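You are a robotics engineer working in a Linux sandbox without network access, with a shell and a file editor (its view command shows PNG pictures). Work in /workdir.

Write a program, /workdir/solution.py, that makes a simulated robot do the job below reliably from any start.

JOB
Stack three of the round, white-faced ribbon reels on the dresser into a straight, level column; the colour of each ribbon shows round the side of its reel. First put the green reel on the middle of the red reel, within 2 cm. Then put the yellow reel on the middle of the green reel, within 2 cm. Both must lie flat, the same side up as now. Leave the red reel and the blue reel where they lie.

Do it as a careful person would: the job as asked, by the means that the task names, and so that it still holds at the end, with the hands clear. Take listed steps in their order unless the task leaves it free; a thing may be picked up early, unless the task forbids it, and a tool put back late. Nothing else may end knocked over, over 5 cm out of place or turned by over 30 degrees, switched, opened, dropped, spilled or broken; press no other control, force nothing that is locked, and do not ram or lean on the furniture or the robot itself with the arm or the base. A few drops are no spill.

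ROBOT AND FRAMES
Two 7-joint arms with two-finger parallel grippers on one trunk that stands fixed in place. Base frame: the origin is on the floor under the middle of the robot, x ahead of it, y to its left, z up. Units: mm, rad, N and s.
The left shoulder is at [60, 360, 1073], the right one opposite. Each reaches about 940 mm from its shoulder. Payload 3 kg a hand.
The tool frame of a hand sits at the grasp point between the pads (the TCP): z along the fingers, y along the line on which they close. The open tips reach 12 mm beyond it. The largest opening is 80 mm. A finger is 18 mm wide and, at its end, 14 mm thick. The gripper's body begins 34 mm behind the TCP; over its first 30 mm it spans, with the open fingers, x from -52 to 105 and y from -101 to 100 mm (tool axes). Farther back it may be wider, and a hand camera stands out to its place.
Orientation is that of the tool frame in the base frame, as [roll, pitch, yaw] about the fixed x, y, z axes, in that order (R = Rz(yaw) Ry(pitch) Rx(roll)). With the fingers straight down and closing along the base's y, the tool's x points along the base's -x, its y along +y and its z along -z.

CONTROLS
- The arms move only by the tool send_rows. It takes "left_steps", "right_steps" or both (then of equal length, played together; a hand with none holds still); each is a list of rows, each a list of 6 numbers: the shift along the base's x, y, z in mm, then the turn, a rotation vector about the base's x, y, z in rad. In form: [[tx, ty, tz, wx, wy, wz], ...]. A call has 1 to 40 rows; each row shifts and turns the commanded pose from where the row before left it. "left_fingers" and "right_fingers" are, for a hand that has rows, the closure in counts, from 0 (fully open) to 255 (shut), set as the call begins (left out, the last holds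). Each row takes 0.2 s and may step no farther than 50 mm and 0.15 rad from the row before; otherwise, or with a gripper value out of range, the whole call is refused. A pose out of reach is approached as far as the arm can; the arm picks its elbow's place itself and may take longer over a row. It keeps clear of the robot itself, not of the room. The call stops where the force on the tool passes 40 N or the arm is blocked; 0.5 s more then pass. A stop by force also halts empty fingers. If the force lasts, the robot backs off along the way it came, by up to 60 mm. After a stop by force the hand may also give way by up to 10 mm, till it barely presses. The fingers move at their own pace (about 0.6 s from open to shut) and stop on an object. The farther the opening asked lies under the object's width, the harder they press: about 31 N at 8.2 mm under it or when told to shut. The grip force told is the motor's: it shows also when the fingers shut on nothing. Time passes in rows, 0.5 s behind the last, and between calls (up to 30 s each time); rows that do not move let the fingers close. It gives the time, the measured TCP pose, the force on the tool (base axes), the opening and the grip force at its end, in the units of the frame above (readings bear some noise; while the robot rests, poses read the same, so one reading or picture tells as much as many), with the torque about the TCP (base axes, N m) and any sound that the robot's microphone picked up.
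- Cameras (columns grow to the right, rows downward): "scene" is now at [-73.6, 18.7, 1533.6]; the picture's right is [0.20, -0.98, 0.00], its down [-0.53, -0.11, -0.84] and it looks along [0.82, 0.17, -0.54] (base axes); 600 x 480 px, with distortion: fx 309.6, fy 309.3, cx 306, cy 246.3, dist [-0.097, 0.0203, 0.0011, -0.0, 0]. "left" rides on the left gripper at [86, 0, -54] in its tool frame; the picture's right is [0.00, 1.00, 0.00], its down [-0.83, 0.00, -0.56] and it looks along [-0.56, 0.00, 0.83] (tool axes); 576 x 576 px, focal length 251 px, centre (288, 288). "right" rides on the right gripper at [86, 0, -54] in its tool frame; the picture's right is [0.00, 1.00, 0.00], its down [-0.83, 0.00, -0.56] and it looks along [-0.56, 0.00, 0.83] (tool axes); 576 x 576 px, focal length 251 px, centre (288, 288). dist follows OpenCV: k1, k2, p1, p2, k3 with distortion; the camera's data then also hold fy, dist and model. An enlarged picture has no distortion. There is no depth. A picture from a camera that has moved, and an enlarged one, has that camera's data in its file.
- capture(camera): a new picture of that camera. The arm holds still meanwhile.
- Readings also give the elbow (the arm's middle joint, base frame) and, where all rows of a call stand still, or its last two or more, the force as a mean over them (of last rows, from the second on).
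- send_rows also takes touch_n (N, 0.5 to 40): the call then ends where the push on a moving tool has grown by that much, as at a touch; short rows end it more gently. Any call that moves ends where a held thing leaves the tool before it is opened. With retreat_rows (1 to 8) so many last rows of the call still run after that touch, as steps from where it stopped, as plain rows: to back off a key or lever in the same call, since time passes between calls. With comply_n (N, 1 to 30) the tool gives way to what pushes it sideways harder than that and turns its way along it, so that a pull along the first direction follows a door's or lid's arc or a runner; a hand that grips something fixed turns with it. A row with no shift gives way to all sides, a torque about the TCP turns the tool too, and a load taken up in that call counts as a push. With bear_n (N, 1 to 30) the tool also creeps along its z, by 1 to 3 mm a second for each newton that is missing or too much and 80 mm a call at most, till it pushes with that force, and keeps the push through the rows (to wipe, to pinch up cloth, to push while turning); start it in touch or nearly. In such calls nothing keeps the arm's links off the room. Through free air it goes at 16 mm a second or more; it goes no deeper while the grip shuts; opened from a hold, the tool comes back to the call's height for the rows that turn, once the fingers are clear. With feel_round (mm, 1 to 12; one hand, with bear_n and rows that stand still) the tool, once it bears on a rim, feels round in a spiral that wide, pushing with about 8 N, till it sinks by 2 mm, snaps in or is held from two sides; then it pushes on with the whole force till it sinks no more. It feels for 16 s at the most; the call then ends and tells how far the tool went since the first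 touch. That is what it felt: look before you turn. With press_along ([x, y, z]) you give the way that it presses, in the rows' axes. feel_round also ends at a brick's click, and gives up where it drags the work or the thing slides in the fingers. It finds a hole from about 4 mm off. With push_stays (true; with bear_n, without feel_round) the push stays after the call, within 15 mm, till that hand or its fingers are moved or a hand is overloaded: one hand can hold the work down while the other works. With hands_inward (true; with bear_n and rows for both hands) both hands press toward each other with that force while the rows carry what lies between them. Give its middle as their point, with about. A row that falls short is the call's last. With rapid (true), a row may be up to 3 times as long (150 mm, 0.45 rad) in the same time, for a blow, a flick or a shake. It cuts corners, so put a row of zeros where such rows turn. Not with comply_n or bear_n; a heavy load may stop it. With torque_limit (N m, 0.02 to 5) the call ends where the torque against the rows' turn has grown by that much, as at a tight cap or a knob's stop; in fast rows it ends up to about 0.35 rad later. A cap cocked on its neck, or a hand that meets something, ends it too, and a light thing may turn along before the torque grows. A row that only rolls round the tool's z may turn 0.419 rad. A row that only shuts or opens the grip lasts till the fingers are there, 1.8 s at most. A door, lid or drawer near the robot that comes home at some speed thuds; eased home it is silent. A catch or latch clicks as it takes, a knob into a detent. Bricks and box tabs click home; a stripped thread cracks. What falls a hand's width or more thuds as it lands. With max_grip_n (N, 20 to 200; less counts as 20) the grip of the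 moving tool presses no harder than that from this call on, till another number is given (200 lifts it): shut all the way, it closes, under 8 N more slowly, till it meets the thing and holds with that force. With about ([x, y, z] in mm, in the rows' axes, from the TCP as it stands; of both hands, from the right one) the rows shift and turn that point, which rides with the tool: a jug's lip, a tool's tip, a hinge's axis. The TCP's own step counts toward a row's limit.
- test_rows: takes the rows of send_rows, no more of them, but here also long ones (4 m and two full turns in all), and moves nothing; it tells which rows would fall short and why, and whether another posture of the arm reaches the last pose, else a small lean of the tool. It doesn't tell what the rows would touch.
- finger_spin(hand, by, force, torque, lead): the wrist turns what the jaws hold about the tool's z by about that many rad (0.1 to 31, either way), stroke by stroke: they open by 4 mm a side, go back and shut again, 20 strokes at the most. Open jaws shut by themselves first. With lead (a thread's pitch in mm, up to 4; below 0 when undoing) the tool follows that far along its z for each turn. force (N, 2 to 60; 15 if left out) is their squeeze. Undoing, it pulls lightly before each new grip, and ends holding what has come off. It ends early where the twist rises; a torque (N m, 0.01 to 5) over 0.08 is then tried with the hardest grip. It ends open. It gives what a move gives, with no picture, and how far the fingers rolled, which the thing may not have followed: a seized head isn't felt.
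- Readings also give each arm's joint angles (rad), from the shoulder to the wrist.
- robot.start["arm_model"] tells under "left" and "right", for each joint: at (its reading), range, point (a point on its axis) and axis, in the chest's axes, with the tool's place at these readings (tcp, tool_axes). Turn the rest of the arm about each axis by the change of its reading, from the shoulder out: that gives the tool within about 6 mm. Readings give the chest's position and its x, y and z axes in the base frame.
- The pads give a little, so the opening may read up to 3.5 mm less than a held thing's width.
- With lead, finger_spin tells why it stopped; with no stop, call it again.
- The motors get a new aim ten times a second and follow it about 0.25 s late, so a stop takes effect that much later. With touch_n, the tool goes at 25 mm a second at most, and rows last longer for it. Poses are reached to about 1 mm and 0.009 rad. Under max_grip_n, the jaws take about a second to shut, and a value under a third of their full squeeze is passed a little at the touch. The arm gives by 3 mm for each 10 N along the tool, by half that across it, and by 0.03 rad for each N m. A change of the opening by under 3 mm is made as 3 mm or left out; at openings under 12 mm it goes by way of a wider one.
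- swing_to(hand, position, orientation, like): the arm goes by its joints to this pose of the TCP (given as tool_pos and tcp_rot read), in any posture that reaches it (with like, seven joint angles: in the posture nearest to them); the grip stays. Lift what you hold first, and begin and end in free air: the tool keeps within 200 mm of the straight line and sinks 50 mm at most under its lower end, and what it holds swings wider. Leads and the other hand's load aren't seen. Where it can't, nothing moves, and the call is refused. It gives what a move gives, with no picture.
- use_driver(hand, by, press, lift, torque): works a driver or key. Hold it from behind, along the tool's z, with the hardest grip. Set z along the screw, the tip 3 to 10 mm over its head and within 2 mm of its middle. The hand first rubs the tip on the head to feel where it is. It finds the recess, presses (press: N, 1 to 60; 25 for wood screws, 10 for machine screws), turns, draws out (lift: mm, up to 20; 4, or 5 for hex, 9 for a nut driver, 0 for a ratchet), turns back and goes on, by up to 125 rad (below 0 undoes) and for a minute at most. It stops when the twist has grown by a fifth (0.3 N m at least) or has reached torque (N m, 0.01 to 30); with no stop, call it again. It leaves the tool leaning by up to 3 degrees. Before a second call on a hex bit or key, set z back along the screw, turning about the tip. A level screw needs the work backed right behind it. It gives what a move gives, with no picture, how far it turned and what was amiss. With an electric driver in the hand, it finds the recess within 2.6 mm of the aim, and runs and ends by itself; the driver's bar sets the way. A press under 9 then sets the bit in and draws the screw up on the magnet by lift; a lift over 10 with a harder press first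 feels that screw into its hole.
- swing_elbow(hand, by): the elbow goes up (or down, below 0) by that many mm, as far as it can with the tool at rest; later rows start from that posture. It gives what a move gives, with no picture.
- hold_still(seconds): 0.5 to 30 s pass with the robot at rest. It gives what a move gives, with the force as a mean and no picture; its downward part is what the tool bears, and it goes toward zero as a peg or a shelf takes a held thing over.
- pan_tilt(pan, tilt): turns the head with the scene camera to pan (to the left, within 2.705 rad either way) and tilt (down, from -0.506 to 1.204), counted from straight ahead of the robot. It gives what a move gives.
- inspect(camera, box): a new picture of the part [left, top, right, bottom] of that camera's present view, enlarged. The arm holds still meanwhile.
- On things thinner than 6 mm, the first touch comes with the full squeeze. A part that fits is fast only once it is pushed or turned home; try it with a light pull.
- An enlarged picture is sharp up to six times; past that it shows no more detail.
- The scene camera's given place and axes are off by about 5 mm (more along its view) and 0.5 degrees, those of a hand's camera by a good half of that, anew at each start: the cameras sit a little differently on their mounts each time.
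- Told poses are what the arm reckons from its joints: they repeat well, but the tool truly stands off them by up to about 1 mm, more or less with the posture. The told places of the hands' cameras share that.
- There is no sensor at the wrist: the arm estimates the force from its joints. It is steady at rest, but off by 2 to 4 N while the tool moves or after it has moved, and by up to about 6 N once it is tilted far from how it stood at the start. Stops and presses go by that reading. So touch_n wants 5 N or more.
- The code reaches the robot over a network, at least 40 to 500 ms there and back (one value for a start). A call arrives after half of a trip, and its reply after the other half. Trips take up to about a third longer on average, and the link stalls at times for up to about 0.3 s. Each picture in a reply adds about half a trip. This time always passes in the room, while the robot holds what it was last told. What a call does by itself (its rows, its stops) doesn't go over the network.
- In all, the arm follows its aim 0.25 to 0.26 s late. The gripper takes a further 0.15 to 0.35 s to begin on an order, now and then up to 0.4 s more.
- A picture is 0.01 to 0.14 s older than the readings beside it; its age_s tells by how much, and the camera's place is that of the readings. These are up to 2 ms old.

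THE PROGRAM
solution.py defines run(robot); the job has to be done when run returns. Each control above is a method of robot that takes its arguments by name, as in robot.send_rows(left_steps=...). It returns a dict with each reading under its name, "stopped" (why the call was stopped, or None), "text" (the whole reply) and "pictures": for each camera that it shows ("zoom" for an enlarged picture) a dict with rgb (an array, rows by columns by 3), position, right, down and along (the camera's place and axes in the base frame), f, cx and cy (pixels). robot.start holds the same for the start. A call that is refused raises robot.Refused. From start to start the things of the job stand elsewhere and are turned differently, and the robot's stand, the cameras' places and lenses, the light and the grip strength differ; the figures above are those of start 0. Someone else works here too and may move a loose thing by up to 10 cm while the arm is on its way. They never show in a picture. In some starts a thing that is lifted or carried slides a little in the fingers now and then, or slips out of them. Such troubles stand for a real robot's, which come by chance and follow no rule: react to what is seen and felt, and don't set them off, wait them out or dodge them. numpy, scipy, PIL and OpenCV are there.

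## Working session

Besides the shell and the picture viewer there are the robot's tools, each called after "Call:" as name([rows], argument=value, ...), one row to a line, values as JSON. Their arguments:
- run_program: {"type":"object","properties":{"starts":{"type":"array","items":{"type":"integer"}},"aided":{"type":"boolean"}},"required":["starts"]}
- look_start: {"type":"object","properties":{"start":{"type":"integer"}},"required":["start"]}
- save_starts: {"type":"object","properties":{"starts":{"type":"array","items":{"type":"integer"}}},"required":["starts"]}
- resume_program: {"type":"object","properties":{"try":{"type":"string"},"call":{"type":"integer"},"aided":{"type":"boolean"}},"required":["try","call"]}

Start 0 reads:
time_s: 0.0
left_tool_pos: [595.4, 349.1, 1143.7]
left_tcp_rot: [3.141, 0.0, 3.141]
left_wrist_force: [0.0, 0.0, 0.0]
left_torque: [0.0, 0.0, 0.0]
left_width: 80.0
left_grip_force: 0.1
left_joint angles: [0.03, -0.079, -0.009, 1.974, 0.0, 1.248, 0.021]
left_elbow: [116.9, 358.9, 1395.2]
right_tool_pos: [544.1, -84.7, 1136.8]
right_tcp_rot: [3.142, 0.0, 3.141]
right_wrist_force: [0.0, 0.0, 0.0]
right_torque: [0.0, 0.0, 0.0]
right_width: 80.0
right_grip_force: 0.0
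right_joint angles: [0.393, -0.012, 0.124, 1.911, 0.002, 1.241, 0.517]
right_elbow: [127.9, -321.0, 1389.9]
chest position: [-0.0, -0.1, 1073.0]
chest axes: [[1.0, 0.0, 0.0], [0.0, 1.0, 0.0], [0.0, 0.0, 1.0]]
head pan, tilt: [0.204, 0.571]
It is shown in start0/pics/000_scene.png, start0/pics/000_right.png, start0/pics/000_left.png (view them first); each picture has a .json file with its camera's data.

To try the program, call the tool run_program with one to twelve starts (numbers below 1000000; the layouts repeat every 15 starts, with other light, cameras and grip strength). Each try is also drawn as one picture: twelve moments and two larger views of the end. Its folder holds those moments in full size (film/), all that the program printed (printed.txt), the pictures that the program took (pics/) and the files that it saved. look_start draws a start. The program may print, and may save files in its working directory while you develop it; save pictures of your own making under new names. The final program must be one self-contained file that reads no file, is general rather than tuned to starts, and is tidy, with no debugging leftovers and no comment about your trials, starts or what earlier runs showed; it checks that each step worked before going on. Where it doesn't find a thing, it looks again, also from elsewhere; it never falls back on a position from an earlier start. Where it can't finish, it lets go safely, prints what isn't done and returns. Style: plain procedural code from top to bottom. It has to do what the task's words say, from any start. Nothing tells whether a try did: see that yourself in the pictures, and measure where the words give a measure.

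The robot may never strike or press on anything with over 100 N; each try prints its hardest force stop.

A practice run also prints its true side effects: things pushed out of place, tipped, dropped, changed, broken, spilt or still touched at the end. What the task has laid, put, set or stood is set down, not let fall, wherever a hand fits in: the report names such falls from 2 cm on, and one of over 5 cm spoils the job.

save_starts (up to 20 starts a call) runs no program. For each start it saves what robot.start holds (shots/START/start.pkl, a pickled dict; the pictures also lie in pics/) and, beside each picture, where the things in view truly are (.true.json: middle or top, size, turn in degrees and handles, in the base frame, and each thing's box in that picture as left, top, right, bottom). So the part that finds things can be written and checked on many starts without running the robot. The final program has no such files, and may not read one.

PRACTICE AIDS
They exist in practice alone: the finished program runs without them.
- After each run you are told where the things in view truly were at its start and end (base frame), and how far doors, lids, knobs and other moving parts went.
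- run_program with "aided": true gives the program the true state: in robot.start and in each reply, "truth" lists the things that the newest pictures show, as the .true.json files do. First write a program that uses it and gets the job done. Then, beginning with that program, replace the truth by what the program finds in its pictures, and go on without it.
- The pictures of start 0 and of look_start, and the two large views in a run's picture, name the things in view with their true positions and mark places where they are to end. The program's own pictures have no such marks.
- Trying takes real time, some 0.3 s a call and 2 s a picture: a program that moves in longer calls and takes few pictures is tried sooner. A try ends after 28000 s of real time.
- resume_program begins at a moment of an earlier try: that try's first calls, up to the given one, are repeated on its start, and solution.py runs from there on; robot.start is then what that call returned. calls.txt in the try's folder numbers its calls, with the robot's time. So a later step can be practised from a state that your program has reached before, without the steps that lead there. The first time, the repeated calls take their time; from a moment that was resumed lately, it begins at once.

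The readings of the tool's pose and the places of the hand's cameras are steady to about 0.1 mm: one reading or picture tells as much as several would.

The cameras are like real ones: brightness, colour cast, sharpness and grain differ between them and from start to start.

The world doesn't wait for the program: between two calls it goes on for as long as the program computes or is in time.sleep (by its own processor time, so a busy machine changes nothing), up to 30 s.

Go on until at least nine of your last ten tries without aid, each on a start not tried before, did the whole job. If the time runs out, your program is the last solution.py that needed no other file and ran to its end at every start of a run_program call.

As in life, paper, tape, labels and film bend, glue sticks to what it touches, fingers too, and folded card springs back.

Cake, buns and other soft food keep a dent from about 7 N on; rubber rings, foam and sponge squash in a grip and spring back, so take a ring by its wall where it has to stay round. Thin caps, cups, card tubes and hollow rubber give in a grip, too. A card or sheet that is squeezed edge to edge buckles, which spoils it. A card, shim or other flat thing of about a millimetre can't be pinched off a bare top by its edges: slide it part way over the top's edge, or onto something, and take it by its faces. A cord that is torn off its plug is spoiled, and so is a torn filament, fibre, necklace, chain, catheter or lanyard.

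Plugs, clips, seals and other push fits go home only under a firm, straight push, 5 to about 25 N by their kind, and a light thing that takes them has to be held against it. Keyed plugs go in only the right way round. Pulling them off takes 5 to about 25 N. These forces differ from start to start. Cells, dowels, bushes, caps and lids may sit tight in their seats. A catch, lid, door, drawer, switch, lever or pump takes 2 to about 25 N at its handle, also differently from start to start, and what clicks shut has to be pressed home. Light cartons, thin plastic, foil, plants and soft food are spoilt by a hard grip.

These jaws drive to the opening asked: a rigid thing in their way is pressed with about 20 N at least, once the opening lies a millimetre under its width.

```bash
cd /workdir; ls -laR . | head -50; cat start0/pics/*.json
```

```text
.:
total 16
drwxr-xr-x  4 agent agent 4096 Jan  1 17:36 .
drwxr-xr-x 22 root  root  4096 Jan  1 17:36 ..
drwxr-xr-x  2 agent agent 4096 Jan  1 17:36 pics
drwxr-xr-x  3 agent agent 4096 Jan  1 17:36 start0

./pics:
total 8
drwxr-xr-x 2 agent agent 4096 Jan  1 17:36 .
drwxr-xr-x 4 agent agent 4096 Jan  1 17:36 ..

./start0:
total 12
drwxr-xr-x 3 agent agent 4096 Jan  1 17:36 .
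drwxr-xr-x 4 agent agent 4096 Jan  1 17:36 ..
drwxr-xr-x 2 agent agent 4096 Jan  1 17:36 pics

./start0/pics:
total 1024
drwxr-xr-x 2 agent agent   4096 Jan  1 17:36 .
drwxr-xr-x 3 agent agent   4096 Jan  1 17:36 ..
-rw-r--r-- 1 agent agent    194 Jan  1  1970 000_left.json
-rw-r--r-- 1 agent agent 333211 Jan  1  1970 000_left.png
-rw-r--r-- 1 agent agent    191 Jan  1  1970 000_right.json
-rw-r--r-- 1 agent agent 359192 Jan  1  1970 000_right.png
-rw-r--r-- 1 agent agent    270 Jan  1  1970 000_scene.json
-rw-r--r-- 1 agent agent 328198 Jan  1  1970 000_scene.png
{"position": [508.6, 349.6, 1197.8], "right": [-0.0006, 1.0, -0.0008], "down": [0.8273, 0.0009, 0.5618], "along": [0.5618, -0.0003, -0.8273], "f": 251.0, "cx": 288.0, "cy": 288.0, "age_s": 0.02}{"position": [457.3, -84.5, 1190.9], "right": [-0.0006, 1.0, -0.0], "down": [0.8274, 0.0005, 0.5617], "along": [0.5617, 0.0003, -0.8274], "f": 251.0, "cx": 288.0, "cy": 288.0, "age_s": 0.015}{"position": [-73.6, 18.7, 1533.6], "right": [0.2022, -0.9793, 0.0], "down": [-0.5285, -0.1091, -0.8419], "along": [0.8245, 0.1703, -0.5397], "f": 309.6, "cx": 306.0, "cy": 246.3, "fy": 309.3, "dist": [-0.097, 0.0203, 0.0011, -0.0, 0], "model": "radial", "age_s": 0.028}
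```

View /workdir/start0/pics/000_scene.png

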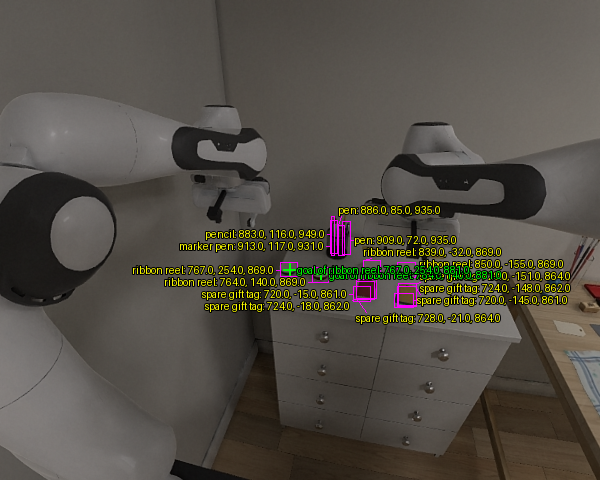

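View /workdir/start0/pics/000_right.png

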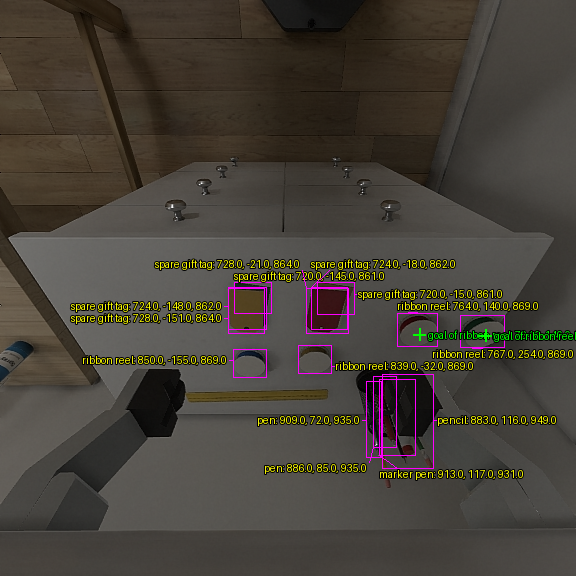

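View /workdir/start0/pics/000_left.png

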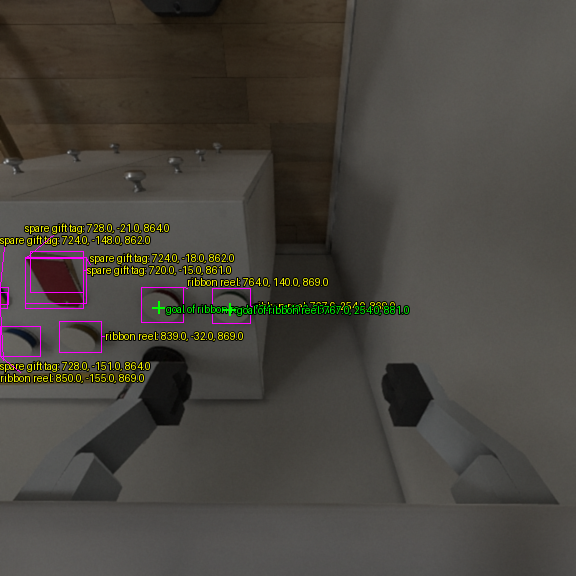

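Call:
save_starts(starts=[0,1,2,3,4,5,6,7,8,9,10,11,12,13,14])

```text
shots/0: start.pkl, pics/000_scene.true.json, pics/000_right.true.json, pics/000_left.true.json
shots/1: start.pkl, pics/000_scene.true.json, pics/000_right.true.json, pics/000_left.true.json
shots/2: start.pkl, pics/000_scene.true.json, pics/000_right.true.json, pics/000_left.true.json
shots/3: start.pkl, pics/000_scene.true.json, pics/000_right.true.json, pics/000_left.true.json
shots/4: start.pkl, pics/000_scene.true.json, pics/000_right.true.json, pics/000_left.true.json
shots/5: start.pkl, pics/000_scene.true.json, pics/000_right.true.json, pics/000_left.true.json
shots/6: start.pkl, pics/000_scene.true.json, pics/000_right.true.json, pics/000_left.true.json
shots/7: start.pkl, pics/000_scene.true.json, pics/000_right.true.json, pics/000_left.true.json
shots/8: start.pkl, pics/000_scene.true.json, pics/000_right.true.json, pics/000_left.true.json
shots/9: start.pkl, pics/000_scene.true.json, pics/000_right.true.json, pics/000_left.true.json
shots/10: start.pkl, pics/000_scene.true.json, pics/000_right.true.json, pics/000_left.true.json
shots/11: start.pkl, pics/000_scene.true.json, pics/000_right.true.json, pics/000_left.true.json
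shots/12: start.pkl, pics/000_scene.true.json, pics/000_right.true.json, pics/000_left.true.json
shots/13: start.pkl, pics/000_scene.true.json, pics/000_right.true.json, pics/000_left.true.json
shots/14: start.pkl, pics/000_scene.true.json, pics/000_right.true.json, pics/000_left.true.json
```

```bash
cd /workdir; ls shots/0 shots/0/pics; cat shots/0/pics/000_right.true.json; python3 -c "
import pickle
s=pickle.load(open('shots/0/start.pkl','rb'))
for k,v in s.items():
    if k=='pictures':
        for c,p in v.items(): print(c,{a:(b if a!='rgb' else b.shape) for a,b in p.items()})
    else: print(k,repr(v))
"; nproc; python3 -c "import cv2,scipy,numpy,sys;print(cv2.__version__,scipy.__version__,numpy.__version__,sys.version)"; pip list 2>/dev/null
```

```text
shots/0:
pics
start.pkl

shots/0/pics:
000_left.json
000_left.png
000_left.true.json
000_right.json
000_right.png
000_right.true.json
000_scene.json
000_scene.png
000_scene.true.json
{"time_s": 0.0, "things": [{"name": "ribbon reel", "centre": [767.0, 254.0, 869.0], "size": [60.0, 60.0, 18.0], "yaw": -31.0, "tilt": 0, "foot_top_z": [860.0, 878.0], "box": [460, 315, 504, 347]}, {"name": "ribbon reel", "centre": [764.0, 140.0, 869.0], "size": [60.0, 60.0, 18.0], "yaw": -140.0, "tilt": 0, "foot_top_z": [860.0, 878.0], "box": [397, 313, 437, 346]}, {"name": "ribbon reel", "centre": [839.0, -32.0, 869.0], "size": [60.0, 60.0, 18.0], "yaw": -34.0, "tilt": 0, "foot_top_z": [860.0, 878.0], "box": [298, 345, 331, 373]}, {"name": "spare gift tag", "centre": [720.0, -145.0, 861.0], "size": [90.0, 56.0, 2.0], "yaw": -10.0, "tilt": 0, "foot_top_z": [860.0, 861.0], "box": [234, 282, 271, 313]}, {"name": "spare gift tag", "centre": [724.0, -148.0, 862.0], "size": [90.0, 56.0, 2.0], "yaw": 0.0, "tilt": 0, "foot_top_z": [861.0, 863.0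], "box": [228, 287, 266, 329]}, {"name": "spare gift tag", "centre": [720.0, -15.0, 861.0], "size": [90.0, 56.0, 2.0], "yaw": -10.0, "tilt": 0, "foot_top_z": [860.0, 861.0], "box": [317, 282, 354, 314]}, {"name": "spare gift tag", "centre": [724.0, -18.0, 862.0], "size": [90.0, 56.0, 2.0], "yaw": 0.0, "tilt": 0, "foot_top_z": [861.0, 863.0], "box": [311, 287, 347, 329]}, {"name": "spare gift tag", "centre": [728.0, -21.0, 864.0], "size": [90.0, 56.0, 2.0], "yaw": -5.0, "tilt": 0, "foot_top_z": [863.0, 864.0], "box": [306, 288, 348, 333]}, {"name": "spare gift tag", "centre": [728.0, -151.0, 864.0], "size": [90.0, 56.0, 2.0], "yaw": -5.0, "tilt": 0, "foot_top_z": [863.0, 864.0], "box": [228, 288, 264, 333]}, {"name": "ribbon reel", "centre": [850.0, -155.0, 869.0], "size": [60.0, 60.0, 18.0], "yaw": -90.0, "tilt": 0, "foot_top_z": [860.0, 878.0], "box": [233, 349, 266, 377]}, {"name": "pencil", "centre": [883.0, 116.0, 949.0], "size": [172.0, 8.0, 8.0], "yaw": -29.0, "tilt": 83, "foot_top_z": [863.0, 1035.0], "box": [382, 374, 433, 468]}, {"name": "pen", "centre": [886.0, 85.0, 935.0], "size": [142.0, 12.0, 10.0], "yaw": 29.0, "tilt": 83, "foot_top_z": [863.0, 1006.0], "box": [373, 376, 396, 447]}, {"name": "pen", "centre": [909.0, 72.0, 935.0], "size": [142.0, 12.0, 10.0], "yaw": 91.0, "tilt": 96, "foot_top_z": [863.0, 1006.0], "box": [366, 381, 381, 457]}, {"name": "marker pen", "centre": [913.0, 117.0, 931.0], "size": [135.0, 20.0, 18.0], "yaw": 17.0, "tilt": 90, "foot_top_z": [864.0, 999.0], "box": [379, 379, 415, 455]}]}stopped None
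text 'time_s: 0.0\nleft_tool_pos: [595.4, 349.1, 1143.7]\nleft_tcp_rot: [3.141, 0.0, 3.141]\nleft_wrist_force: [0.0, 0.0, 0.0]\nleft_torque: [0.0, 0.0, 0.0]\nleft_width: 80.0\nleft_grip_force: 0.1\nleft_joint angles: [0.03, -0.079, -0.009, 1.974, 0.0, 1.248, 0.021]\nleft_elbow: [116.9, 358.9, 1395.2]\nright_tool_pos: [544.1, -84.7, 1136.8]\nright_tcp_rot: [3.142, 0.0, 3.141]\nright_wrist_force: [0.0, 0.0, 0.0]\nright_torque: [0.0, 0.0, 0.0]\nright_width: 80.0\nright_grip_force: 0.0\nright_joint angles: [0.393, -0.012, 0.124, 1.911, 0.002, 1.241, 0.517]\nright_elbow: [127.9, -321.0, 1389.9]\nchest position: [-0.0, -0.1, 1073.0]\nchest axes: [[1.0, 0.0, 0.0], [0.0, 1.0, 0.0], [0.0, 0.0, 1.0]]\nhead pan, tilt: [0.204, 0.571]'
time_s 0.0
left_tool_pos [595.4, 349.1, 1143.7]
left_tcp_rot [3.141, 0.0, 3.141]
left_wrist_force [0.0, 0.0, 0.0]
left_torque [0.0, 0.0, 0.0]
left_width 80.0
left_grip_force 0.1
left_joint angles [0.03, -0.079, -0.009, 1.974, 0.0, 1.248, 0.021]
left_elbow [116.9, 358.9, 1395.2]
right_tool_pos [544.1, -84.7, 1136.8]
right_tcp_rot [3.142, 0.0, 3.141]
right_wrist_force [0.0, 0.0, 0.0]
right_torque [0.0, 0.0, 0.0]
right_width 80.0
right_grip_force 0.0
right_joint angles [0.393, -0.012, 0.124, 1.911, 0.002, 1.241, 0.517]
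right_elbow [127.9, -321.0, 1389.9]
chest position [-0.0, -0.1, 1073.0]
chest axes [[1.0, 0.0, 0.0], [0.0, 1.0, 0.0], [0.0, 0.0, 1.0]]
head pan, tilt [0.204, 0.571]
scene {'position': array([ -73.6,   18.7, 1533.6]), 'right': array([ 0.2022, -0.9793,  0.    ]), 'down': array([-0.5285, -0.1091, -0.8419]), 'along': array([ 0.8245,  0.1703, -0.5397]), 'f': 309.6, 'cx': 306.0, 'cy': 246.3, 'fy': 309.3, 'dist': array([-0.097 ,  0.0203,  0.0011, -0.    ,  0.    ]), 'model': 'radial', 'age_s': 0.028, 'rgb': (480, 600, 3)}
right {'position': array([ 457.3,  -84.5, 1190.9]), 'right': array([-6.e-04,  1.e+00, -0.e+00]), 'down': array([8.274e-01, 5.000e-04, 5.617e-01]), 'along': array([ 5.617e-01,  3.000e-04, -8.274e-01]), 'f': 251.0, 'cx': 288.0, 'cy': 288.0, 'age_s': 0.015, 'rgb': (576, 576, 3)}
left {'position': array([ 508.6,  349.6, 1197.8]), 'right': array([-6.e-04,  1.e+00, -8.e-04]), 'down': array([0.8273, 0.0009, 0.5618]), 'along': array([ 5.618e-01, -3.000e-04, -8.273e-01]), 'f': 251.0, 'cx': 288.0, 'cy': 288.0, 'age_s': 0.02, 'rgb': (576, 576, 3)}
arm_model {'left': {'at': [0.0295, -0.07906, -0.00908, 1.97344, -0.0007, 1.24704, 0.02077], 'range': [[-2.86234, 2.86234], [-1.72788, 1.72788], [-2.86234, 2.86234], [0.10472, 3.03687], [-2.86234, 2.86234], [-0.57596, 3.12414], [-3.64774, 2.07694]], 'point': [[60.0, 360.0, 0.0], [60.0, 360.0, 0.0], [35.0, 360.7, 315.0], [117.3, 359.1, 321.5], [507.5, 351.1, 277.7], [507.5, 351.1, 277.7], [595.5, 349.3, 170.7]], 'axis': [[0.0, 0.0, -1.0], [0.0294, 0.9996, 0.0], [0.079, -0.0023, -0.9969], [0.0203, 0.9998, -0.0007], [-0.9479, 0.0195, 0.3179], [0.0206, 0.9998, -0.0001], [-0.0002, 0.0001, 1.0]], 'slides': [False, False, False, False, False, False, False], 'tcp': [595.5, 349.3, 70.7], 'tool_axes': [[-1.0, -0.0002, -0.0002], [-0.0002,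 1.0, -0.0001], [0.0002, -0.0001, -1.0]]}, 'right': {'at': [0.3934, -0.01152, 0.12322, 1.91148, 0.00157, 1.24145, 0.51609], 'range': [[-2.86234, 2.86234], [-1.72788, 1.72788], [-2.86234, 2.86234], [0.10472, 3.03687], [-2.86234, 2.86234], [-0.57596, 3.12414], [-3.64774, 2.07694]], 'point': [[60.0, -360.0, 0.0], [60.0, -360.0, 0.0], [56.6, -361.4, 316.0], [128.4, -320.6, 316.9], [467.5, -128.0, 270.8], [467.5, -128.0, 270.8], [544.1, -84.6, 163.8]], 'axis': [[0.0, 0.0, 1.0], [-0.3834, 0.9236, 0.0], [-0.0106, -0.0044, 0.9999], [-0.494, 0.8695, -0.0014], [0.823, 0.467, -0.3234], [-0.4935, 0.8697, 0.0], [0.0, 0.0, -1.0]], 'slides': [False, False, False, False, False, False, False], 'tcp': [544.1, -84.6, 63.8], 'tool_axes': [[-1.0, 0.0, 0.0], [0.0, 1.0, 0.0], [0.0, 0.0, -1.0]]}}
2
4.12.0 1.16.1 2.3.5 3.13.15 (main, Aug  5 2026, 12:25:43) [GCC 15.3.0]
```

```bash
cd /workdir; cat > tab.py <<'E'
import pickle,json,sys,glob
import numpy as np
for n in map(int,sys.argv[1:]):
    s=pickle.load(open(f'shots/{n}/start.pkl','rb'))
    print('==',n,s['left_tool_pos'],s['left_tcp_rot'],s['right_tool_pos'],s['right_tcp_rot'],s['head pan, tilt'],s['chest position'])
    th={}
    for c in ['scene','left','right']:
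        for t in json.load(open(f'shots/{n}/pics/000_{c}.true.json'))['things']:
            th.setdefault((t['name'],tuple(t['centre']),tuple(t['size'])),[]).append(c[0])
    for k,v in th.items():
        if 'tag' in k[0]: continue
        print('   ',k,''.join(v))
E
python3 tab.py 0 1 2 3 4 5 6 7 8 9 10 11 12 13 14
python3 -c "
import cv2,numpy as np
for c in ['scene','right','left']:
    ims=[cv2.imread(f'shots/{n}/pics/000_{c}.png') for n in range(15)]
    for k in range(2):
        sub=ims[k*8:k*8+8]
        while len(sub)<8: sub.append(np.zeros_like(ims[0]))
        cv2.imwrite(f'm_{c}{k}.png',np.vstack([np.hstack(sub[:4]),np.hstack(sub[4:])]))
"
```

```text
== 0 [595.4, 349.1, 1143.7] [3.141, 0.0, 3.141] [544.1, -84.7, 1136.8] [3.142, 0.0, 3.141] [0.204, 0.571] [-0.0, -0.1, 1073.0]
    ('ribbon reel', (767.0, 254.0, 869.0), (60.0, 60.0, 18.0)) slr
    ('ribbon reel', (764.0, 140.0, 869.0), (60.0, 60.0, 18.0)) slr
    ('ribbon reel', (839.0, -32.0, 869.0), (60.0, 60.0, 18.0)) slr
    ('ribbon reel', (850.0, -155.0, 869.0), (60.0, 60.0, 18.0)) slr
    ('pencil', (883.0, 116.0, 949.0), (172.0, 8.0, 8.0)) slr
    ('pen', (886.0, 85.0, 935.0), (142.0, 12.0, 10.0)) slr
    ('pen', (909.0, 72.0, 935.0), (142.0, 12.0, 10.0)) slr
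    ('marker pen', (913.0, 117.0, 931.0), (135.0, 20.0, 18.0)) slr
== 1 [500.4, 217.7, 1121.7] [3.141, 0.0, 3.14] [569.6, -208.2, 1105.1] [3.142, 0.0, -3.141] [-0.314, 0.569] [-0.2, 0.1, 1073.0]Traceback (most recent call last):
  File "/workdir/tab.py", line 9, in <module>
    th.setdefault((t['name'],tuple(t['centre']),tuple(t['size'])),[]).append(c[0])
                                                      ~^^^^^^^^
KeyError: 'size'
```

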